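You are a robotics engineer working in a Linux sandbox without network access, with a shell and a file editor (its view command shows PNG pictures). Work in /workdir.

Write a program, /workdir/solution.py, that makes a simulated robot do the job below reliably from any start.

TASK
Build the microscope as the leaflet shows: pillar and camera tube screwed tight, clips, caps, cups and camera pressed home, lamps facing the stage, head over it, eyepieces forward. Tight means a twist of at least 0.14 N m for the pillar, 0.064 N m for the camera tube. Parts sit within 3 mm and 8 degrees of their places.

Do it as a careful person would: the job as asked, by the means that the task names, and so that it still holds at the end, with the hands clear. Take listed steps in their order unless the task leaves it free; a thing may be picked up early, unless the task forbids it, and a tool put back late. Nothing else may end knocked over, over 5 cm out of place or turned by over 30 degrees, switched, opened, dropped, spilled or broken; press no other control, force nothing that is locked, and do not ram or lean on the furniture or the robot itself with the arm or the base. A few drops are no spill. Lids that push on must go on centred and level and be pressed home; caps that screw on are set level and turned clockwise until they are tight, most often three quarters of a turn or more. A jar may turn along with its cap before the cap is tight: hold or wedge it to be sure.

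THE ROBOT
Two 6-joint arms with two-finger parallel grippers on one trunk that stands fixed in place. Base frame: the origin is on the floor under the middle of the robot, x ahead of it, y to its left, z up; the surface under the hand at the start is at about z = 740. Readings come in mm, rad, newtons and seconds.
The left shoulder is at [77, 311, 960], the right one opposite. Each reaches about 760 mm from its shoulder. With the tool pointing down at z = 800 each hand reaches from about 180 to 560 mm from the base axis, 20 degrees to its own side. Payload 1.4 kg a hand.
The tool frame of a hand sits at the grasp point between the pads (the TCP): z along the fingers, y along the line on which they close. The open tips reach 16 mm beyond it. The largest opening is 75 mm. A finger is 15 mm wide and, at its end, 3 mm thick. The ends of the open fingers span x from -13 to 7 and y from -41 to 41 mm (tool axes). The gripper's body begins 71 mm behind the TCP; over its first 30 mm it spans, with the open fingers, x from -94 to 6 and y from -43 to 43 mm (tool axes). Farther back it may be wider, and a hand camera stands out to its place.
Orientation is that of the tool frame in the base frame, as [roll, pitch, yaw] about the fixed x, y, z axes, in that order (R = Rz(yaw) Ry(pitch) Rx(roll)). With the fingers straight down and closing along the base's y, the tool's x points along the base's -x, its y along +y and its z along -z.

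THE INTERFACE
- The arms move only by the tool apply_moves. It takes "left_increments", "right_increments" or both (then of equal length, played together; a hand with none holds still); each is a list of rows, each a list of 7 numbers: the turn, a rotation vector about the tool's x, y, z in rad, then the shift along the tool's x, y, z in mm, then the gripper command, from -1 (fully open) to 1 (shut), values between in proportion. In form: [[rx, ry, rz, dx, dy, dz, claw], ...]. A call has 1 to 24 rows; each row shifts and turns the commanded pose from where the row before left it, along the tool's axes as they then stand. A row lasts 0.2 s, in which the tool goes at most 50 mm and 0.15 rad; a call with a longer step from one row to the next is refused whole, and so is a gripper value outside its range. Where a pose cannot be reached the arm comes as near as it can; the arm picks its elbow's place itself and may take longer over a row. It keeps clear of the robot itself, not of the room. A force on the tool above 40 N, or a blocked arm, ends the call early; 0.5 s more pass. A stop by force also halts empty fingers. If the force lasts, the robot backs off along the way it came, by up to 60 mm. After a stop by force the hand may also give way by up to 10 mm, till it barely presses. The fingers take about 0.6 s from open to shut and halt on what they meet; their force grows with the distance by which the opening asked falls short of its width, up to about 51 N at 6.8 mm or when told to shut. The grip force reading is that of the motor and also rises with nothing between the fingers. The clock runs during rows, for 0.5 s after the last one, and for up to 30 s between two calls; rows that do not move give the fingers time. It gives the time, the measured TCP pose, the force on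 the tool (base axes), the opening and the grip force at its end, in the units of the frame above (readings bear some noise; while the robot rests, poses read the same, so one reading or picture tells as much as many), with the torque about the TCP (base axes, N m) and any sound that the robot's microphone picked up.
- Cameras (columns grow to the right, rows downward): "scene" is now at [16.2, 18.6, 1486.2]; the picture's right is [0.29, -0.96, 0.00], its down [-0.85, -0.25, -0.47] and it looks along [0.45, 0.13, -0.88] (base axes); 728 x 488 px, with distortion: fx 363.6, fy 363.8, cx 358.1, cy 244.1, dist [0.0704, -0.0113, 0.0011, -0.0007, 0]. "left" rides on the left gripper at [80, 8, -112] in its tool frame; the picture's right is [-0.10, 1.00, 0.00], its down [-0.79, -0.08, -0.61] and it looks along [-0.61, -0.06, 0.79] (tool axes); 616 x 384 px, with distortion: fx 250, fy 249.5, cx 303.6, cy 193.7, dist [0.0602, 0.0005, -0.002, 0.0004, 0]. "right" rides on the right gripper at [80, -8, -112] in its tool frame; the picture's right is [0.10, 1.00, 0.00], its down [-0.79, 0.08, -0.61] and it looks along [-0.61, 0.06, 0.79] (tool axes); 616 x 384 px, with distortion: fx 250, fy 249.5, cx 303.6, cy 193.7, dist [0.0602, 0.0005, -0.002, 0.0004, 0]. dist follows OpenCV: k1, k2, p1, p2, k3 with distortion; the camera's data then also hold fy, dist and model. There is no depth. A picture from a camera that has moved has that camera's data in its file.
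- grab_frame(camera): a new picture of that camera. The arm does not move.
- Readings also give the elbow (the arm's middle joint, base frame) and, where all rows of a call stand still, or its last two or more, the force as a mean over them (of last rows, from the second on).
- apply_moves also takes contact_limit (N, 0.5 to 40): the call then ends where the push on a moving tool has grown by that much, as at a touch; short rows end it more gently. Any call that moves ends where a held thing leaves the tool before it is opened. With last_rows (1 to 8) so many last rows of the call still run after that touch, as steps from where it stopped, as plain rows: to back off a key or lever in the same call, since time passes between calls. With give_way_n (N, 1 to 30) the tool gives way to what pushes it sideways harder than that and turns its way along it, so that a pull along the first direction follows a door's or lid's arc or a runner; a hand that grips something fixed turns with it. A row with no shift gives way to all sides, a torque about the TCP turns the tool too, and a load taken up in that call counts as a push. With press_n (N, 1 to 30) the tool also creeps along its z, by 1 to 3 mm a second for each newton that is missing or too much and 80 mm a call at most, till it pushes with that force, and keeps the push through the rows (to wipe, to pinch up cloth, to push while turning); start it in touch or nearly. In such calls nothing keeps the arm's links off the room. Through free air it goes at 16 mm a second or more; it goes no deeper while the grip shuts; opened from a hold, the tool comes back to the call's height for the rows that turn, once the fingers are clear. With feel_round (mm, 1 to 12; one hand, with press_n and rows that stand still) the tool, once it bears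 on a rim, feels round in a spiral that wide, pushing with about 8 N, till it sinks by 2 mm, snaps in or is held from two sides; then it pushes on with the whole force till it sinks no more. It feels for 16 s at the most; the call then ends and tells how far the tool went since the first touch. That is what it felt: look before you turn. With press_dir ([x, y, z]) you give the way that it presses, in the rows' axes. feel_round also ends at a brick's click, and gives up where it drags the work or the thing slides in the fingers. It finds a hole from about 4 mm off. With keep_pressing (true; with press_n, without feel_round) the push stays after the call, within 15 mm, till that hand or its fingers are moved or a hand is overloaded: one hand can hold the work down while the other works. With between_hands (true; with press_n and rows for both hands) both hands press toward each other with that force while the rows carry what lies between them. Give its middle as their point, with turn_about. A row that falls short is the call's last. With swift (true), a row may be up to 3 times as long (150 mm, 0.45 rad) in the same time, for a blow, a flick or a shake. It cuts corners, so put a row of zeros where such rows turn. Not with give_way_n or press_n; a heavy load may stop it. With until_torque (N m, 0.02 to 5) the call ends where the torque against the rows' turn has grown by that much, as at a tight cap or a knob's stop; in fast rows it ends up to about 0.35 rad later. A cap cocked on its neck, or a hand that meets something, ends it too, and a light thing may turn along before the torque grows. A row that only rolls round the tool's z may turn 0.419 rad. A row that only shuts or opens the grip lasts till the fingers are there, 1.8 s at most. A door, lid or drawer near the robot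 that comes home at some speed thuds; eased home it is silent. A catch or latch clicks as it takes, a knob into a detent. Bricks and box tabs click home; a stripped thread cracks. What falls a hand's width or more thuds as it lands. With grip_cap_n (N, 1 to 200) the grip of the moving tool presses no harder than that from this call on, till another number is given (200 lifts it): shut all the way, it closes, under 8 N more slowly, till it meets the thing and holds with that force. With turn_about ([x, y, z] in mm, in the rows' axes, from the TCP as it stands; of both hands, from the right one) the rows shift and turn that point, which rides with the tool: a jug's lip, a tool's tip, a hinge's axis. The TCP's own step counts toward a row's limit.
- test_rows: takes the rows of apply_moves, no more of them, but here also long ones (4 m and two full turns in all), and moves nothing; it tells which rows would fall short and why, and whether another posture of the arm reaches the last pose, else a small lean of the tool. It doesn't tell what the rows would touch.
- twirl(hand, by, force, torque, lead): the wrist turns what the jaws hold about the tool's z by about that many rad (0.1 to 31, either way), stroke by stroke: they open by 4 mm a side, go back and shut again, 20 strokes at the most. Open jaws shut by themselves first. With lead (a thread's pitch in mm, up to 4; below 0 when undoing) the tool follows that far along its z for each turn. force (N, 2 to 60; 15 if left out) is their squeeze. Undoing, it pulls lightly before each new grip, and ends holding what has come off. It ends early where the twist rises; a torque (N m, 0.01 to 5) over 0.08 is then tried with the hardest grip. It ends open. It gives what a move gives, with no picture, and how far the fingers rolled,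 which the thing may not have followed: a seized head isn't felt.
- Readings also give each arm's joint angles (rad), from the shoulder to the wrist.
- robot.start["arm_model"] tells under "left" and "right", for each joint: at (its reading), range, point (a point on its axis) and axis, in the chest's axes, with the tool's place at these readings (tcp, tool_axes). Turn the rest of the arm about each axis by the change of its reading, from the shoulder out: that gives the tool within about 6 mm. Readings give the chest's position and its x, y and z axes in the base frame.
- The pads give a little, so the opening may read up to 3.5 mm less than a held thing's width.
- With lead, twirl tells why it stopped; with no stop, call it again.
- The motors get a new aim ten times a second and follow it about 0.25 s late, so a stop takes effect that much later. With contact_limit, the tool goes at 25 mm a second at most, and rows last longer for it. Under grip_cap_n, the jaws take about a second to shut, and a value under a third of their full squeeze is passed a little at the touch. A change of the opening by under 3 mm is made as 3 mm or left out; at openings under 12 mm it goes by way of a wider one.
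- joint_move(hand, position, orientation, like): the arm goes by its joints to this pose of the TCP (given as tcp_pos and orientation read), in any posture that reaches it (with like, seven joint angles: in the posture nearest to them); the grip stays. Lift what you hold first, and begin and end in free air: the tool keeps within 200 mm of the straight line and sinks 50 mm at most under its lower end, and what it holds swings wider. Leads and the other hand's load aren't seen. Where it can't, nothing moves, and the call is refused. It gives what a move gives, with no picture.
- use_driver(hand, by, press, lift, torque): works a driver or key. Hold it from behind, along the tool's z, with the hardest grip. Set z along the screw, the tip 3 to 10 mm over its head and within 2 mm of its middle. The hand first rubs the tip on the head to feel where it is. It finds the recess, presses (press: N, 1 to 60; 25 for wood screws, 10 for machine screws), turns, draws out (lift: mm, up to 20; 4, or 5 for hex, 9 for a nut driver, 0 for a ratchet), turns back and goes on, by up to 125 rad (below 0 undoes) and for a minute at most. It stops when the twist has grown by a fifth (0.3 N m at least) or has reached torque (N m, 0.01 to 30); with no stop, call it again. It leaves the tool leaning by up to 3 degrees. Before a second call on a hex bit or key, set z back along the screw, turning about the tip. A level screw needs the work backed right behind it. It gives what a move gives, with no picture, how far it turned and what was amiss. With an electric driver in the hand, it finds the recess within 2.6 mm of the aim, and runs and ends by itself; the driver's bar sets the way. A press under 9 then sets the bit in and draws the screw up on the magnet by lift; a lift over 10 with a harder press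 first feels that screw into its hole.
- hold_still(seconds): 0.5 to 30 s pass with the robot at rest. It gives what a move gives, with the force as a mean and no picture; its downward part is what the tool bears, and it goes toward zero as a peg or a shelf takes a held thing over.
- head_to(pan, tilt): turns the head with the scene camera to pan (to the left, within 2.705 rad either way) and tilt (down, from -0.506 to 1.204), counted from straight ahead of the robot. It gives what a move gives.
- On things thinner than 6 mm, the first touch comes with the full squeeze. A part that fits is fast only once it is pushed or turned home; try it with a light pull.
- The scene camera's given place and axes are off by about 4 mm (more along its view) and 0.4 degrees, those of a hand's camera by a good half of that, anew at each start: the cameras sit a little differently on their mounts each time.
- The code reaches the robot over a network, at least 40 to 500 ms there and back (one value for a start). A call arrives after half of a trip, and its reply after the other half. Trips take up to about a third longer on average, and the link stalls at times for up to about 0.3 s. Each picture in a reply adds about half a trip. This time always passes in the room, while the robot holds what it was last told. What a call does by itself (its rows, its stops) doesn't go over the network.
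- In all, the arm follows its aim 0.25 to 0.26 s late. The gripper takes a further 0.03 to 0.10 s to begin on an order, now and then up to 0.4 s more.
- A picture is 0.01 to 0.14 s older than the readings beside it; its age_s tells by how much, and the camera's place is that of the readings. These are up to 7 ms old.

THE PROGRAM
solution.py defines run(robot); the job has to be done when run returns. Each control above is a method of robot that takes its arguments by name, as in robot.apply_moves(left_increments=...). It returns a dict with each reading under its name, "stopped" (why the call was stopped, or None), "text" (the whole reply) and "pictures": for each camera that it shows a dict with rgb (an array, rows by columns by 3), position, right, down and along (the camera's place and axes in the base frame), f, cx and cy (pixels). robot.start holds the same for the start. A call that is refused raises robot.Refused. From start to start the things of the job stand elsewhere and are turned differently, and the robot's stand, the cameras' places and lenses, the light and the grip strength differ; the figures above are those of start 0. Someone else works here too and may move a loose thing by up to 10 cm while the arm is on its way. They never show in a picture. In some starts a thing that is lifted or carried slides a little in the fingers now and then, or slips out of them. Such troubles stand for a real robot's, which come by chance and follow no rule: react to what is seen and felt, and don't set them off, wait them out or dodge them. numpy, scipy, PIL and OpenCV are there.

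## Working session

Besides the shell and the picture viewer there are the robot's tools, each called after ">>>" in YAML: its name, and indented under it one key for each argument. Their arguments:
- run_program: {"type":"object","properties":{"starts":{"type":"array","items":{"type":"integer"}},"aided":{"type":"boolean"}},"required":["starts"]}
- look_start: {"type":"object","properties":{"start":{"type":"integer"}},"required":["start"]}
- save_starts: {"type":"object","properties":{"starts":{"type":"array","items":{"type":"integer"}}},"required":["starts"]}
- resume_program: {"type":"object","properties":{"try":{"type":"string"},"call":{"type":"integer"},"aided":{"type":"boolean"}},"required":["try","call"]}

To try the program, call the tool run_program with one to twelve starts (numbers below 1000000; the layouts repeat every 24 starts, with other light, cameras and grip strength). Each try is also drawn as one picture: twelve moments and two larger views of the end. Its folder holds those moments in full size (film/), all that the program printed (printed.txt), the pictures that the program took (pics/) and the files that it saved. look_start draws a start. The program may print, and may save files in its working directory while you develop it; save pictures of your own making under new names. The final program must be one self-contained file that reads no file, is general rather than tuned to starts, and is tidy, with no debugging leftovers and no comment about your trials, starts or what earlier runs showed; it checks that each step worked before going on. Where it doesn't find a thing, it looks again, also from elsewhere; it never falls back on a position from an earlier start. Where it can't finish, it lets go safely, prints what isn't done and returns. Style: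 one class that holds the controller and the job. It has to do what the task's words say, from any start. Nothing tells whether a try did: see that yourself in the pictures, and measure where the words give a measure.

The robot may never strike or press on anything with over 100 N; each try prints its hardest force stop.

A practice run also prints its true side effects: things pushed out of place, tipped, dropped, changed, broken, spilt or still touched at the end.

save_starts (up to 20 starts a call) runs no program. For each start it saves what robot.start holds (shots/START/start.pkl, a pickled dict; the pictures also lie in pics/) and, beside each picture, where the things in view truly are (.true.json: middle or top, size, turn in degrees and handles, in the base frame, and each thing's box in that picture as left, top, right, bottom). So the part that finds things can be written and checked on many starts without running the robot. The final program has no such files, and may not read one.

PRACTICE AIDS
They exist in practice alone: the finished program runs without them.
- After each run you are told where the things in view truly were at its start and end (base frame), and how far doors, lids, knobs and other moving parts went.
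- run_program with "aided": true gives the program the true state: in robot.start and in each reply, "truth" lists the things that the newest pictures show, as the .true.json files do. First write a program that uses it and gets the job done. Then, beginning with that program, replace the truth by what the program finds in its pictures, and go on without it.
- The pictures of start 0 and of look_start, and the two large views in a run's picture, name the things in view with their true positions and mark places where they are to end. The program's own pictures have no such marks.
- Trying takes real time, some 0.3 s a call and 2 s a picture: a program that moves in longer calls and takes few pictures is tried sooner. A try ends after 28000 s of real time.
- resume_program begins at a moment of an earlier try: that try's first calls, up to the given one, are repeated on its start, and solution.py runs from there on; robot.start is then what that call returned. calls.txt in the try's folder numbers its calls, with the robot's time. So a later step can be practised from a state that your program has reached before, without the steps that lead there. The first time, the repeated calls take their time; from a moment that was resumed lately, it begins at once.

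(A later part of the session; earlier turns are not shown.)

```bash
cd /workdir; ls; ls dev; wc dev/src/*.py; cat dev/cfg.py; cat dev/cfg_partial.py; cat dev/sol_mech.py
```

```text
bak
dev
pics
runs
shots
solution.py
src
start0
tmp
__pycache__
ba.py
brief.py
cfg.py
cfg_partial.py
crops.py
ctl.py
f.sh
gaps.py
geo.py
harness.py
inway.py
lib.py
mock.py
models.py
mont.py
pecks.py
refind.py
show.py
sol_mech.py
sol_sync.py
story.py
sub.py
survey_run.py
t1.py
t10.py
t11.py
t12.py
t13.py
t14.py
t15.py
t16.py
t17.py
t18.py
t19.py
t2.py
t20.py
t21.py
t22.py
t23.py
t24.py
t25.py
t26.py
t27.py
t28.py
t29.py
t3.py
t30.py
t31.py
t32.py
t33.py
t34.py
t35.py
t36.py
t37.py
t38.py
t4.py
t40.py
t41.py
t42.py
t45.py
t46.py
t47.py
t48.py
t49.py
t5.py
t50.py
t51.py
t52.py
t53.py
t54.py
t55.py
t56.py
t57.py
t58.py
t59.py
t6.py
t60.py
t61.py
t62.py
t63.py
t64.py
t65.py
t66.py
t67.py
t68.py
t69.py
t7.py
t70.py
t71.py
t72.py
t73.py
t8.py
t80.py
t81.py
t9.py
track.py
v.py
variants.py
LIMIT=8; STATE='038_start128/state_103.pkl'
def before(b,P,np,S):
    B=b.belief; steps=b.steps
    base,pil,arm,head=(B.of(k)[0] for k in('base','pillar','arm','head')); seat=steps[8][0]; seat.parent=arm
    keep=pil.pose,arm.pose; pil.pose=base.pose@steps[4][0].pose; arm.pose=pil.pose@steps[6][0].pose
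    cost,legs=P.plan(B,head,P.seat_stops(B,head,seat)); pil.pose,arm.pose=keep
    leg=legs[0]; h=leg.hand
    def say(w,aim):
        r=B.read[h]; print(w,'tcp',B.pose(h)[:3,3].round(),'a-r',((aim-r)*1e3).round().astype(int).tolist(),'moved',((r-r0)*1e3).round().astype(int).tolist(),'off',P.difference(P.forward(h,aim),P.tool_pose(b.reply,h))[:3].round(),np.array(b.reply[h+'_wrist_force']).round(),b.reply['stopped'] and 'STOP')
    b.grasp(head,leg); b.hold(head,leg); r0=B.read[h].copy(); start=B.pose(h); lead=b.lead(h,r0); print(r0.round(2).tolist(),lead.round(3).tolist(),P.STIFFNESS,b.friction(h,r0).round(3).tolist(),B.torques(h,r0))
    def series(name,leads,rows):
        aim=P.backward(h,b.aim[h])
        for l in leads:
            new=r0+np.array([0,*l,0,0])*1e-3
            try: b.play(h,np.linspace(aim,new,rows+1)[1:]); aim=new; say(name,new)
            except P.Trouble: say(name,new); print(b.reply['stopped'][:30]); break
        try: b.play(h,r0[None]); b.play(h,r0[None])
        except P.Trouble: print('back stop')
    def jump(name,l,n,still):
        new=r0+np.array([0,*l,0,0])*1e-3; last=b.aim[h]; goal=P.forward(h,new); step=P.difference(goal,last)
        poses=[last]+[P.nudged(last,step*(i+1)/n) for i in range(n)]+[goal]*still
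        rows=[[*P.rotvec(s).tolist(),*s[:3,3].tolist(),1.0] for s in (P.inverse(a)@c for a,c in zip(poses,poses[1:]))]
        b.take(b.robot.apply_moves(right_increments=rows,swift=True)); b.aim[h]=P.tool_pose(b.reply,h) if b.reply['stopped'] else goal; say(name,new)
        if b.reply['stopped']: print(b.reply['stopped'][:30])
    def jm(name,new):
        goal=P.forward(h,new)
        try: b.take(b.robot.joint_move(hand=h,position=goal[:3,3].tolist(),like=list(b.reply[h+'_joint angles']),orientation=P.Rotation.from_matrix(goal[:3,:3]).as_euler('xyz').tolist()))
        except b.robot.Refused as e: print('refused',str(e)[:200]); return
        b.aim[h]=P.tool_pose(b.reply,h) if b.reply['stopped'] else goal; tell(new)

    import time
    def tell(new):
        t=b.reply['clock']; b.take(b.robot.hold_still(seconds=0.6)); r=B.read[h]; w=np.r_[np.array(b.reply[h+'_wrist_force'])*1e-3,b.reply[h+'_wrist_torque']]
        tq=P.jacobian(h,r).T@w; print('t %.1f'%t,'tcp',B.pose(h)[:3,3].round(),'lag',((new-r)*1e3).round().astype(int).tolist(),'tq',tq.round(2).tolist(),'model',(b.lead(h,r)*P.STIFFNESS).round(2).tolist(),b.reply['stopped'])
    fr=b.friction(h,r0)*[0,1,1,1,0,0]
    jm('jm',b.reading(h,P.shifted(start,20*P.Z))+lead-fr)
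    for d,pitch,yaw in (([0,0,70],0,0),([-60,0,110],0,0),([-150,0,160],0,0),([-150,0,165],0,0),([-150,0,170],0,0),([-150,0,165],0,0),([-150,0,150],0,0),([-200,0,200],0.4,0),([-230,0,200],0.8,0),([-230,0,200],0.4,0),([-200,0,200],0,0),([-200,0,200],0,-0.6),([-200,0,200],0,-0.3)):
        pose=P.shifted(start,d); q=b.reading(h,P.turned(pose,np.array([0,pitch,yaw]),pose[:3,3])); jm('jm',q+b.lead(h,q))
    raise SystemExit
LIMIT=32
def before(b,P,np,S):
    b.survey(); b.survey=int; B=b.belief; steps=b.steps
    if S%24 in (6,8,16,19):
        for _ in range(3):
            try: b.find_all(); break
            except P.Trouble: pass
        base,pil,arm,head=(B.of(k)[0] for k in('base','pillar','arm','head')); seat=steps[8][0]; seat.parent=arm
        keep=pil.pose,arm.pose; pil.pose=base.pose@steps[4][0].pose; arm.pose=pil.pose@steps[6][0].pose
        cost,legs=P.plan(B,head,P.seat_stops(B,head,seat)); pil.pose,arm.pose=keep
        leg=legs[0]; h=leg.hand; rest=head.pose; b.note('EXP plan',cost,leg.point,leg.width,len(legs))
        def say(w):
            r=B.read[h]; b.note('EXP',w,'tcp',B.pose(h)[:3,3],'lead',(b.lead(h,r)*1e3).round().tolist(),'lag',((P.backward(h,b.aim[h])-r-b.lead(h,r))*1e3).round().tolist(),'off',P.difference(b.aim[h],P.tool_pose(b.reply,h)),np.array(b.reply[h+'_wrist_force']))
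        def attempt(w,f):
            try: f()
            except P.Trouble as e: b.note('EXP TROUBLE',w,b.reply['stopped']); say(w); b.take(b.robot.hold_still(seconds=1.0)); say('after'); return False
            say(w); return True
        try:
            b.grasp(head,leg); b.hold(head,leg); say('held'); start=B.pose(h); play=b.play
            def short(hand,aims,**k):
                for i in range(0,len(aims),3): play(hand,aims[i:i+3],**k); say('short')
            b.play=short
            ok=attempt('lift',lambda:b.slide(h,P.shifted(start,30*P.Z))); del b.play
            b.look(h,head); b.note('EXP seen',b.spy_on(head))
            for n in (4,7,12,24):
                ok=ok and attempt('still %d'%n,lambda:b.play(h,np.tile(P.backward(h,b.aim[h]),(n,1))))
            ok=ok and attempt('up',lambda:b.slide(h,P.shifted(start,60*P.Z),3))
            attempt('down',lambda:b.slide(h,P.shifted(start,1*P.Z),12))
            attempt('relift',lambda:b.slide(h,P.shifted(start,45*P.Z)))
            attempt('down',lambda:b.slide(h,P.shifted(start,-2*P.Z),12))
            B.hand_over(head,None); B.place(head,rest,P.doubt((5,5,1),(1,1,5))); b.relax(h); b.let_go(h,10); b.park(h); b.lose(head)
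        except P.Trouble as e:
            b.note('EXP FAILED',e); b.clear()
    b.steps=steps[1:4] if S%24 in (4,13,1,3) else steps[1:3]; b.square_up=int
exec(open('/workdir/dev/harness.py').read())
def run(robot):
    global AIDED
    AIDED='truth' in robot.start; b=Dev(Tap(robot)); cfg={}; exec(open('/workdir/dev/cfg.py').read(),cfg)
    b.limit=cfg.get('LIMIT',999); S=int(os.getcwd().split('start')[-1].split('_')[0])
    if cfg.get('STATE'): b.restore(glob.glob('/workdir/runs/'+cfg['STATE'])[0]); b.survey=lambda:None
    try:
        if 'before' in cfg: cfg['before'](b,P,np,S)
        b.work(); b.note('== END')
    except SystemExit: b.note('== TIME UP')
    except Exception: LOG.write('CRASH '+traceback.format_exc())
```

```bash
cd /workdir/dev; cat src/m_job.py
```

```text
cat: src/m_job.py: No such file or directory
```

```bash
cd /workdir; wc src/*.py; cat src/m_job.py | head -c 29000
```

```text
   105    389   2780 src/a_geometry.py
   185   1375  10420 src/b_shapes.py
    95    937   6551 src/c_parts.py
   190   1343  10853 src/d_picture.py
   131   1003   6320 src/e_kinematics.py
   247   1603  13225 src/f_belief.py
   155   1398   9175 src/g_grips.py
   349   2669  21151 src/h_space.py
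   374   2981  25094 src/i_finder.py
   298   1953  16664 src/k_control.py
   260   1839  15370 src/l_seeing.py
   732   4601  40349 src/m_job.py
  3121  22091 177952 total
    # ------------------------------------------------------------ taking and leaving parts

    def grasp(self, part, leg, squeeze=None):
        """Takes a part with a leg's grip, after a close look at it and at what lies round it."""
        belief, hand, width = self.belief, leg.hand, min(leg.width + leg.spare, 75)
        self.park(OTHER[hand])
        self.prepare(hand, width)
        self.tried = belief.pose(part) @ leg.take
        self.go(hand, belief.pose(part) @ leg.take @ frame(-35 * Z))
        self.review(hand, part)
        flush = part.kind == "clip" and apply(self.tried, CORNERS)[:, 2].min() < TABLE + 2
        for back in (29, 22, 14, 6, 0):
            tool, space = belief.pose(part) @ leg.take, Space(belief, hand)
            tight = back and min(space.clearance(space.postures(tool @ frame(min(8 - back, -4) * Z)), width)) < 5.5
            target, loose = tool @ frame(-back * Z), tool[:3, 2] if back > 6 else None
            if flush and not back:
                loose = unit(self.fall(hand, tool[:3, 3]))
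                target = shifted(tool, -2 * loose)
            if back == 14 and not tight:
                self.slide(hand, target)
            elif tight or back < 14:
                tolerance = 1.5 if tight else 2.5 if back else 1.0 if part.shape.radius < 32 or part.kind in ("plate", "lamp") else 2.0
                miss = self.settle(hand, target, None, loose, tolerance)
                if np.linalg.norm(miss[:3]) > 5 + 0.5 * back + flush:
                    raise Trouble(f"something is in the way at the {part.kind}")
            if back == 14:
                self.review(hand, part, wide=False)
        if flush:
            corner = min(apply(belief.pose(hand), CORNERS), key=lambda corner: corner[2])
            self.dip(hand, corner, Z, max(corner[2] - TABLE + 0.5, 0.1))
        width = self.shut(hand, squeeze or SQUEEZE.get(part.kind, 50))
        self.note("grasp", part.kind, miss, width, leg.width)
        if not -4.5 - 10 * (part.kind == "cup") < width - leg.width < 3:
            self.let_go(hand, leg.width + leg.spare - width)
            if part.seat is None:
                self.lose(part)
            raise Trouble(f"the {part.kind} is not in the grip")

    def hold(self, part, leg):
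        """From now on a part rides with the hand whose fingers have shut on it and lined it up."""
        belief, hand = self.belief, leg.hand
        belief.hand_over(part, hand)
        part.pose = turned(part.pose, swing(part.pose[:3, :3] @ leg.grip[:3, 1], Y), apply(part.pose, leg.point))
        part.pose = shifted(part.pose, -apply(part.pose, leg.point)[1] * Y)
        part.pinched, self.gripped = leg.point, belief.width[hand]
        belief.loosen(part, belief.in_grip(part, (0.6, 20, 0.6), (20, 2, 20)))
        slopes = both(belief.pose(hand)).T @ belief.between(part, hand, apply(belief.pose(part), leg.point))
        belief.constrain(slopes[[1, 3, 5]], np.zeros(3), np.array([0.3, 0.012, 0.012]))
        belief.loosen(part, belief.in_grip(part, 0, 0, 5))

    def pick_up(self, part, leg):
        self.grasp(part, leg)
        self.hold(part, leg)
        self.slide(leg.hand, shifted(self.belief.pose(leg.hand), leg.start.out))
        self.check_hold(part)

    def check_hold(self, part, *others, wide=False):
        """Sees that a part is still in the hand and how it sits there, and that these other things have not moved."""
        hand = part.holder
        share = self.review(hand, part, *others, wide=wide)
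        self.note("held", share, self.belief.width[hand])
        if self.belief.width[hand] < 0.5 * self.gripped:
            raise Trouble(f"the {part.kind} has slipped out")

    def let_go(self, hand, spare):
        """Takes back any pull or push, opens the fingers and draws them back."""
        read = self.belief.read[hand]
        if (np.abs(backward(hand, self.aim[hand]) - read) > 2 * self.friction(hand, read) + 0.01).any():
            self.relax(hand)
        self.open(hand, self.belief.width[hand] + spare + 1)
        self.back_off(hand, 35)

    def set_down(self, part, goal):
        belief, hand = self.belief, part.holder
        self.go(hand, shifted(goal, (22 + 12 * self.heavy(hand)) * Z) @ inverse(part.pose))
        self.check_hold(part, wide=True)
        self.slide(hand, shifted(goal, 5 * Z) @ inverse(part.pose))
        self.settle(hand, shifted(goal, 3 * Z) @ inverse(part.pose), tolerance=2)
        low = apply(belief.pose(part), part.shape.cloud)
        low = low[low[:, 2].argmin()]
        self.dip(hand, low, Z, low[2] - apply(goal, part.shape.cloud)[:, 2].min() + 0.5)
        pose = belief.pose(part)
        self.note("down", difference(pose, goal))
        belief.hand_over(part, None)
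        belief.pin(part, frame([*pose[:2, 3], goal[2, 3]], goal[:3, :3]), np.zeros((6, 6)))
        belief.loosen(part, doubt((2.5, 2.5, 0.4), (1.5, 1.5, 5)))
        self.let_go(hand, 8 + 11 * (part.kind == "cup"))
        self.review(hand, part, wide=False)

    def put_aside(self, part, *clear):
        """Lays a held part on a free place of the mat, well away from the points to keep clear."""
        belief = self.belief
        goal = best_goal(belief, part, table_stops(belief, part, clear))[2]
        if goal is not None:
            return self.set_down(part, goal)
        goal = best_goal(belief, part, last_resorts(belief, part))[2]
        if goal is None:
            raise Trouble(f"there is no place to lay the {part.kind} down")
        self.set_down(part, goal)
        self.lose(part)
        raise Trouble(f"the {part.kind} could not be laid down flat")

    def make_room(self, part, things):
        """Moves the first of these things that a hand can take away from a part. Tells whether there was one."""
        spot = apply(self.belief.pose(part), part.shape.middle)
        for thing in things:
            _, legs = plan(self.belief, thing, table_stops(self.belief, thing, [spot]))
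            self.note("room", thing.kind, len(legs))
            if legs:
                self.pick_up(thing, legs[0])
                self.put_aside(thing, spot)
                return True
        return False

    # ------------------------------------------------------------ putting parts in

    def home(self, seat):
        return self.belief.pose(seat.parent) @ seat.pose

    def tip(self, part):
        return apply(self.belief.pose(part), part.shape.low[2] * Z)

    def offset(self, part, seat):
        """Where a part's lower end is against where it is when home, in the seat's axes."""
        return apply(inverse(self.home(seat)), self.tip(part)) - part.shape.low[2] * Z

    def yaw(self, part, seat, folds=None):
        """By how much a part is turned from the way it has to face in its seat."""
        axes, folds = (inverse(self.home(seat)) @ self.belief.pose(part))[:3, :3], folds or (4 if part.kind == "camera" else 1)
        return wrap(folds * math.atan2(axes[1, 0] - axes[0, 1], axes[0, 0] + axes[1, 1])) / folds

    def tool_for(self, part, seat, offset, yaw=None):
        """The tool's pose that puts a held part square to its seat, by this offset in the seat's axes from home."""
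        yaw = self.yaw(part, seat, 1) if yaw is None else yaw
        return self.home(seat) @ frame(offset, spin(2, yaw)) @ inverse(part.pose)

    def watch(self, part, seat, eyes, slides=True):
        """Sees with these cameras how a held part stands to its seat."""
        views, seen = [], []
        for eye in eyes:
            seen.append(self.look(eye, seat.parent, but=part)[seat.parent])
            views.append(self.view)
        if slides and views:
            self.check_grip(part, views)
        shares = [self.fit(part, None, view) for view in views]
        views and self.note("watch", shares, seen, self.offset(part, seat), self.spy_on(part))
        if max((share for share in seen if share is not None), default=1) < 0.3:
            raise Trouble(f"the {seat.parent.kind} is not seen where it was")

    def witness(self, hand, seat):
        """Brings the other hand's camera to see a seat's mouth from the side. Gives the cameras that see it."""
        home = self.home(seat)
        mouth, axis = apply(home, (SHAPES[seat.kind].low[2] + seat.entry) * Z), home[:3, 2]
        sight = unit(mouth - apply(self.belief.pose(hand), [80, 0, -112]))
        avoid = [sight, axis] + [unit(sight - sight @ axis * axis)] * (seat.kind in ("clip", "lamp"))
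        targets = [mouth + up * axis + 6 * side for up in (1, 8, 16) for side in (X, Y, -X, -Y)]
        return [hand] if self.vantage(OTHER[hand], targets, 160, (15, 50), avoid) is None else [hand, OTHER[hand]]

    def poise(self, part, seat, spot, yaw):
        """Holds a part where a dip of the shoulder takes it to this spot at its seat's mouth."""
        hand, home = part.holder, self.home(seat)
        fall = self.fall(hand, self.tip(part))
        offset = np.append(spot, seat.entry) + 3.2 * (fall @ home[:3, :3]) / (fall @ home[:3, 2])
        miss = self.settle(hand, self.tool_for(part, seat, offset, yaw), apply(home, offset + part.shape.low[2] * Z),
                           unit(fall), 0.55 * seat.catch)
        self.note("poised", spot, miss)
        if np.linalg.norm(miss[:3]) > 5 + seat.catch:
            raise Trouble(f"something is in the way of the {part.kind}")

    def push(self, part, seat, forces):
        """Pushes a held part toward its seat with one force after another. Gives how far it still is from home."""
        tool = self.tool_for(part, seat, self.offset(part, seat) * Z)
        self.bear(part.holder, [tool] * len(forces), self.tip(part), -np.outer(forces, self.home(seat)[:3, 2]))
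        self.note("push", max(forces), self.offset(part, seat), np.array(self.reply[part.holder + "_wrist_force"]))
        return self.offset(part, seat)[2]

    def enter(self, part, seat, yaw):
        """Brings a held part into the mouth of its seat, trying spot after spot round where it is seen. Gives its yaw."""
        hand, axis, misses = part.holder, self.home(seat)[:3, 2], np.zeros((0, 2))
        self.tried, swings = self.tool_for(part, seat, 0 * Z, yaw), seat.on not in ("base", "pillar")
        self.go(hand, self.tool_for(part, seat, (seat.entry + 14 + 14 * self.heavy(hand)) * Z, yaw))
        self.check_hold(part, seat.parent)
        eyes = self.witness(hand, seat)
        if self.heavy(hand):
            self.watch(part, seat, eyes)
            self.settle(hand, self.tool_for(part, seat, (seat.entry + 17) * Z, yaw), tolerance=3)
        self.slide(hand, self.tool_for(part, seat, (seat.entry + 7) * Z, yaw), 4)
        self.snapped = False
        for count in range(9):
            before = self.offset(part, seat)
            self.watch(part, seat, eyes if count % 2 == 0 or part.kind == "clip" else eyes[:swings])
            if part.kind in SWIVELS and abs(wrap(self.yaw(part, seat) - yaw)) > 12 * DEG:
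                yaw = self.yaw(part, seat)
            misses += (self.offset(part, seat) - before)[:2] * (not swings)
            self.poise(part, seat, likeliest(misses, seat.catch), yaw)
            self.dip(hand, self.tip(part), axis, self.offset(part, seat)[2] - seat.entry + min(seat.free, 2.8))
            landed = self.offset(part, seat)[:2]
            self.note("dipped", seat.entry, self.offset(part, seat))
            if seat.drop:
                self.watch(part, seat, eyes, slides=False)
                if count > 1 or np.linalg.norm(self.offset(part, seat)[:2]) < 0.8:
                    return yaw
            else:
                misses = np.vstack([misses, landed])
                if self.push(part, seat, [1, 2, 3, 3]) < seat.entry - 0.55 * seat.free and self.is_in(part, seat, eyes):
                    return yaw
                self.push(part, seat, [1, 0])
            self.dip(hand, self.tip(part), axis, self.offset(part, seat)[2] - seat.entry - 3)
            self.unsettle(seat.parent, 1.0)
        raise Trouble(f"the {part.kind} does not go in")

    def is_in(self, part, seat, eyes):
        """Sees whether a held part that has sunk has gone into its seat rather than beside it."""
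        firm = seat.fit == "press" and seat.on != "base"
        if firm:
            self.push(part, seat, [5, 7, 7, 4])
        self.unsettle(seat.parent, 1.0)
        self.watch(part, seat, eyes, slides=False)
        if part.kind == "clip" and self.vacant(part, seat):
            return False
        *aside, height = self.offset(part, seat)
        centred = math.hypot(*aside) < 1.2 + (seat.free + seat.catch) / 2 or (seat.on == "base" and height < 0.25 * seat.entry)
        return self.snapped or (centred and -3 < height < seat.entry - (0.4 + 0.1 * firm) * seat.free)

    def lower(self, part, seat, yaw):
        """Slides a held part down to its seat, pushing harder while it sticks. Gives how far it still is from home."""
        height, force = self.offset(part, seat)[2], 2.0
        while height > (1.2 if force < 6 else 2.5) and force < 15:
            heights = np.linspace(height, max(height - 30, -0.5), 3 + int(min(height, 30) / 5))
            path = [self.tool_for(part, seat, h * Z, yaw) for h in heights]
            self.bear(part.holder, path, self.tip(part), -force * self.home(seat)[:3, 2])
            height, before = self.offset(part, seat)[2], height
            force += 3 if height > (before + heights[-1]) / 2 else 0
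            self.note("lowered", force, self.offset(part, seat), np.array(self.reply[part.holder + "_wrist_force"]))
        self.push(part, seat, [force, force + 1, force + 1])
        return self.push(part, seat, [force / 2, 0])

    def press(self, seat, push):
        """Has a hand push harder and harder till a part is heard to snap into its seat, in short spells so that the soft
        arm does not count as blocked. Push takes a list of forces, and gives how far from home the part then seems to be."""
        for force in (6, 9, 12, 15, 18, 21, 24):
            pulse = np.minimum(force, [8, 4 + force / 2, force, force, force, 4 + force / 2, 8])
            try:
                if self.snapped or push(pulse) < -4:
                    break
            except Trouble:
                if "blocked" not in str(self.reply["stopped"]):
                    break
        with contextlib.suppress(Trouble):
            push([4, 2, 0])
        seat.fast = self.snapped

    def touch(self, part, seat):
        """Brings a hand's fingertips to just over a seated part's top. Gives the hand, its pose on the top, and that point."""
        belief, found = self.belief, best_stamp(self.belief, part)
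        if found is None:
            raise Trouble(f"no hand can press the {part.kind} home")
        (hand, touch), (height, width), axis = found, TOPS[part.kind], self.home(seat)[:3, 2]
        self.note("stamp", hand, angle(touch[:3, 2], -Z) / DEG)
        self.park(OTHER[hand])
        self.prepare(hand, width)
        self.tried = belief.pose(part) @ touch
        self.go(hand, belief.pose(part) @ frame(12 * Z) @ touch)
        self.review(hand, part, wide=False)
        top, tool = apply(belief.pose(part), height * Z), belief.pose(part) @ touch
        self.settle(hand, shifted(tool, 2.5 * axis), top + 2.5 * axis, axis, 0.9 + bool(seat.drop))
        return hand, tool, top

    def nudge(self, part, seat):
        """Strokes a disc toward its recess from four sides: the plate by its edge, the sunken filter by its face."""
        belief, (hand, tool, top), home = self.belief, self.touch(part, seat), self.home(seat)
        inside, (x, y, _) = apply(inverse(tool), top), self.offset(part, seat)
        tips = apply(tool, np.vstack([CORNERS + 3 * Y, CORNERS - 3 * Y])) - top
        tool = shifted(tool, apply(home, min(TOPS[part.kind][0], seat.entry) * Z) - top)
        self.slide(hand, shifted(belief.pose(hand), 7 * Z))
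        for way in spin(2, (round(2 * math.atan2(y, x) / math.pi) + np.arange(4)) * math.pi / 2) @ X @ home[:3, :3].T:
            edge = part.shape.high[0] - (tips[tips[:, 2] < 4] @ way).min()
            start, end = (edge + 11, edge - 1.5) if part.kind == "plate" else (3, -3)
            self.slide(hand, shifted(tool, start * way + 10 * Z), 15)
            path = [shifted(tool, far * way) for far in (start, start, start, *np.linspace(start, end, 5), end, end)]
            path = [shifted(path[0], 7 * Z), shifted(path[0], 3 * Z), *path]
            forces = -np.outer([0, 0, 0, 0, 0, 1, 2, 2, 2, 2, 2, 2], way) - np.outer([0, 0, 1, 2, 2, 2, 2, 2, 2, 2, 2, 2], Z)
            self.bear(hand, path, apply(belief.pose(hand), inside), forces)
            self.note("nudged", (difference(belief.pose(hand), path[-1])[:3] @ way, difference(belief.pose(hand), path[-1])[2]))
            self.slide(hand, shifted(path[-1], 3 * way + 10 * Z), 15)
        self.withdraw(hand, 25 * Z, 25 * unit(Z - belief.pose(hand)[:3, 2]))
        return hand

    def bed(self, part, seat):
        """Gets a disc to lie flat, since it may have come to lie on the rim of its recess."""
        for leeway in (1, 1.3, 1.6):
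            hand = self.nudge(part, seat)
            self.seat_down(part, seat, 0)
            self.confirm(part, seat, hand)
            if part.kind == "plate" and self.vantage(hand, self.belief.pose(part)[:3, 3], 140, (18, 32)) is not None:
                self.look(hand, part)
            self.note("bedded", self.offset(part, seat), angle(part.pose[:3, 2], Z) / DEG, self.spy_on(part))
            seat.fast = np.linalg.norm(self.offset(part, seat)) < 1.2 * leeway and angle(part.pose[:3, 2], Z) < 1.7 * DEG * leeway
            if seat.fast:
                return self.seat_down(part, seat, 0)
        raise Trouble(f"the {part.kind} does not lie flat in its recess")

    def lean_on(self, seat, hand, tool, point):
        """Presses a seated part home with a hand that is to bear on this point of it at this pose."""
        axis = self.home(seat)[:3, 2]

        def push(forces):
            self.bear(hand, [tool] * len(forces), point, -np.outer(forces, axis))
            self.note("leaned", max(forces), difference(self.belief.pose(hand), tool), np.array(self.reply[hand + "_wrist_force"]))
            return difference(self.belief.pose(hand), tool)[:3] @ axis + 3

        push([1, 2, 3])
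        self.press(seat, push)

    def stamp(self, part, seat):
        """Presses a part that sits loosely on its seat home with the fingertips."""
        self.snapped = False
        axis, (hand, tool, top) = self.home(seat)[:3, 2], self.touch(part, seat)
        self.lean_on(seat, hand, tool, top)
        self.withdraw(hand, 30 * axis, 30 * unit(axis - self.belief.pose(hand)[:3, 2]))
        self.seat_down(part, seat, 0 if seat.fast else self.offset(part, seat)[2])
        self.confirm(part, seat, hand)
        if not seat.fast:
            raise Trouble(f"the {part.kind} has not snapped in")

    def seat_down(self, part, seat, height):
        """From now on a part rides with its seat's bearer, this far from home; all that bears it may have swivelled."""
        pose = seat.pose @ frame(height * Z, spin(2, self.yaw(part, seat, 1) * (part.kind not in ROUND)))
        part.holder, part.seat, seat.part = seat.parent, seat, part
        rise = 0.4 if seat.fast else 0.7 if height == 0 else 1.5
        aside, lean = (1.2, 2) if seat.drop and not seat.fast else (0.4, seat.lean)
        self.belief.pin(part, pose, doubt((aside, aside, rise), (lean, lean, 3 * (part.kind not in ROUND))))
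        self.unsettle(seat.parent, 1.5)

    def unsettle(self, part, degrees, yaw=0.0):
        """Allows that a seated part has turned about its axis by about this angle, and those that bear it a little."""
        if part.kind in SWIVELS:
            part.pose, span = about_z(part.pose, yaw), self.belief.span(part)
            self.belief.covariance[span, span] += doubt(0.15, (0.3 * part.seat.lean, 0.3 * part.seat.lean, degrees))
        if part.seat:
            self.unsettle(part.seat.parent, min(degrees, 2))

    def unseat(self, part, seat):
        self.belief.hand_over(part, None)
        seat.part, seat.fast, part.seat, part.turns = None, False, None, 0.0

    def vacant(self, clip, seat):
        """Whether the last picture shows a clip's socket empty."""
        return darkness(self.belief, self.view.name, self.view.picture, clip, self.home(seat)) > 2

    def confirm(self, part, seat, hand):
        """Sees how a part sits in its seat, from up to three places. If it has slid off or fallen, it counts as loose again."""
        sights, slender = [], part.kind in ("clip", "lamp")
        while True:
            self.look(hand, seat.parent, but=part)
            plain = self.sight_clip(part, seat) if part.kind == "clip" else self.sight_part(part, seat, bool(sights))
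            if plain or len(sights) == 2:
                return
            sights.append(self.vantage(hand, apply(self.belief.pose(part), part.shape.middle), 160, (25 + 15 * slender, 70), sights))
            if sights[-1] is None:
                return

    def sight_clip(self, clip, seat):
        """Tells whether the last picture plainly shows how a clip sits in its socket."""
        if self.vacant(clip, seat):
            self.unseat(clip, seat)
            self.lose(clip)
            raise Trouble("the clip is not in its socket")
        clip.sure = self.bearing(clip)
        if clip.sure:
            self.fit(clip)
        if self.offset(clip, seat)[2] < -1.5:
            self.seat_down(clip, seat, 0)
        self.note("confirm clip", self.offset(clip, seat), "yaw", self.yaw(clip, seat) / DEG)
        return clip.sure

    def sight_part(self, part, seat, again):
        """Tells whether the last picture plainly shows how a part sits in its seat."""
        axes, perched, swivels = both(self.home(seat)), seat.entry < 12 and not seat.fast, part.kind in SWIVELS
        aside, lean = (1, 3) if perched else (0.4, seat.lean)
        guesses = [(axes @ doubt((aside, aside, 4), (lean, lean, 10 * swivels)) @ axes.T, 0.12)] + [(doubt((5, 5, 8), 15), 0.2)] * perched
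        part.sure = part.kind != "lamp" or self.bearing(part)
        share = self.fit(part)
        if share is not None and share < 0.55:
            turned_off = swivels and part.kind != "lamp" and self.retrace(part)
            if turned_off or (not seat.fast and (part.sure or again) and self.refit(part, guesses)):
                share = self.fit(part)
        *aside, height = self.offset(part, seat)
        tilt = angle(part.pose[:3, 2], seat.pose[:3, 2])
        self.note("confirm", part.kind, share, self.offset(part, seat), "tilt", tilt / DEG, "yaw", self.yaw(part, seat) / DEG)
        gone = (share or 0) < 0.4 and perched and lacks(self.belief, self.view.name, self.view.picture, part)
        if gone or (perched and (math.hypot(*aside) > 3.5 or tilt > 10 * DEG)):
            self.unseat(part, seat)
            if gone:
                self.lose(part)
            raise Trouble(f"the {part.kind} does not sit in its place")
        if height < -1.5:
            self.seat_down(part, seat, 0)
        return part.sure and (share or 0) > 0.4

    def bring(self, part, seat):
        """Takes a loose part to its seat, by way of the table where the grip has to change, and puts it in."""
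        belief = self.belief
        for _ in range(7):
            cost, legs = plan(belief, part, seat_stops(belief, part, seat))
            self.note("plan", part.kind, cost, [(leg.hand, np.degrees(angle((leg.goal @ leg.grip)[:3, 2], -Z))) for leg in legs])
            near, close, upon = neighbours(belief, part)
            hemmed = near if not legs else close if len(belief.failed) > 1 or not np.allclose(legs[0].take, legs[0].grip) else []
            if self.make_room(part, upon) or self.present(part, seat, min(cost - 3, 12)) or self.make_room(part, hemmed):
                continue
            if not legs:
                self.lose(part)
                part.clues = []
                raise Trouble(f"no hand reaches the {part.kind} and its seat")
            leg = legs[0]
            self.pick_up(part, leg)
            _, stop, goal = best_goal(belief, part, seat_stops(belief, part, seat) if leg.end.seated else [leg.end])
            if stop is None:
                belief.failed.append(leg.goal @ leg.grip)
                self.put_aside(part)
            elif stop.seated:
                break
            else:
                self.set_down(part, goal)
        else:
            raise Trouble(f"the {part.kind} cannot be taken the right way")
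        self.finish(part, seat, self.enter(part, seat, rotvec(inverse(self.home(seat)) @ goal)[2]))

    def finish(self, part, seat, yaw):
        """Takes a held part that has entered its seat as far in as it goes, and leaves it there. A clip stays loose for now."""
        hand, height, pressed = part.holder, 1.5 * (seat.fit == "press"), seat.fit == "press" and part.kind != "clip"
        with contextlib.suppress(Trouble):
            self.park(OTHER[hand])
            if pressed:
                self.press(seat, lambda forces: self.push(part, seat, forces))
            elif seat.fit:
                height = height or SCREWS[part.kind].turns * SCREWS[part.kind].lead
                self.push(part, seat, [4, 4, 2, 0])
            elif not seat.drop:
                height = self.lower(part, seat, yaw)
        if pressed and not self.snapped:
            if not self.is_in(part, seat, [hand]):
                raise Trouble(f"the {part.kind} has slid off its seat")
            self.push(part, seat, [2, 0])
        self.seat_down(part, seat, 0 if seat.fast or (seat.fit is None and height < 2.5) else height)
        self.let_go(hand, 7)
        seat.fast, part.sure = seat.fit == "press" and self.snapped, False
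        self.confirm(part, seat, hand)

    # ------------------------------------------------------------ turning parts in their seats

    def take_to_turn(self, part, turns, squeeze=None):
        """Grips a seated part for turning it and its bearer by these angles. Gives the leg and the share of them that it can do."""
        found = best_stroke(self.belief, part, np.array(turns))
        if found is None:
            raise Trouble(f"no hand can turn the {part.kind}")
        leg, share = found
        self.note("stroke", part.kind, leg.hand, np.degrees(turns), share, angle((self.belief.pose(part) @ leg.take)[:3, 2], -Z) / DEG, leg.point)
        self.grasp(part, leg, squeeze)
        return found

    @staticmethod
    def arc(tool, pivot, yaw):
        shares = np.linspace(0, 1, math.ceil(abs(yaw) / 0.125) + 2)
        return [turned(tool, share * yaw * pivot[:3, 2], pivot[:3, 3]) for share in shares]

    def dragged(self, hand, bearer, stroke):
        """Sees by how much a part that swivels has turned along with a stroke."""
        pose = bearer.pose
        self.unsettle(bearer, 3)
        self.shoot(hand)
        self.retrace(bearer, np.linspace(0, stroke, int(abs(stroke) / (9 * DEG)) + 2)[1:])
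        self.look(hand, bearer)
        self.note("dragged", rotvec(inverse(pose) @ bearer.pose)[2] / DEG)
        return abs(rotvec(inverse(pose) @ bearer.pose)[2])

    def screw(self, part, seat):
        """Turns a part clockwise, stroke by stroke, till the pads slip on it or its bearer turns along with it,
        at a twist well above the one asked for."""
        belief, thread, firm = self.belief, SCREWS[part.kind], 0
        leg, share = self.take_to_turn(part, (-200 * DEG, 0), thread.squeeze)
        hand, start, pivot = leg.hand, belief.pose(part) @ leg.take, belief.pose(part) @ frame(leg.point[2] * Z)
        centre = pivot[:3, 3]
        while True:
            stroke = -min(share * 200 * DEG, max((thread.turns - 0.1 - part.turns) * 2 * math.pi, thread.last))
            arc, twists = self.arc(belief.pose(hand), pivot, stroke), []
            for half in (arc[:len(arc) // 2], arc[len(arc) // 2:]):
                self.bear(hand, [belief.pose(hand), *half, half[-1], half[-1]], pivot[:3, 3], -thread.press * pivot[:3, 2])
                twists.append(-self.twist(hand, pivot))
            self.bear(hand, [belief.pose(hand)] * 2, pivot[:3, 3], np.zeros(3))
            self.open(hand, leg.width + max(leg.spare, 10))
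            part.turns -= stroke / (2 * math.pi)
            part.pose = seat.pose @ frame(max(thread.turns - part.turns, 0) * thread.lead * Z)
            dragged = self.dragged(hand, seat.parent, stroke) if seat.parent.kind in SWIVELS else 0
            firm = firm + 1 if np.mean(twists) > thread.twist else 0
            self.note("twist", twists, part.turns, self.spy(hand))
            seat.fast = (dragged > 15 * DEG or firm >= thread.strokes) and part.turns > 0.7 * thread.turns
            if seat.fast or dragged > 15 * DEG or part.turns > thread.turns + 2.5:
                break
            pivot = belief.pose(part) @ frame(leg.point[2] * Z)
            tool = shifted(start, pivot[:3, 3] - centre)
            self.follow(hand, [self.reading(hand, pose) for pose in self.arc(tool,
```

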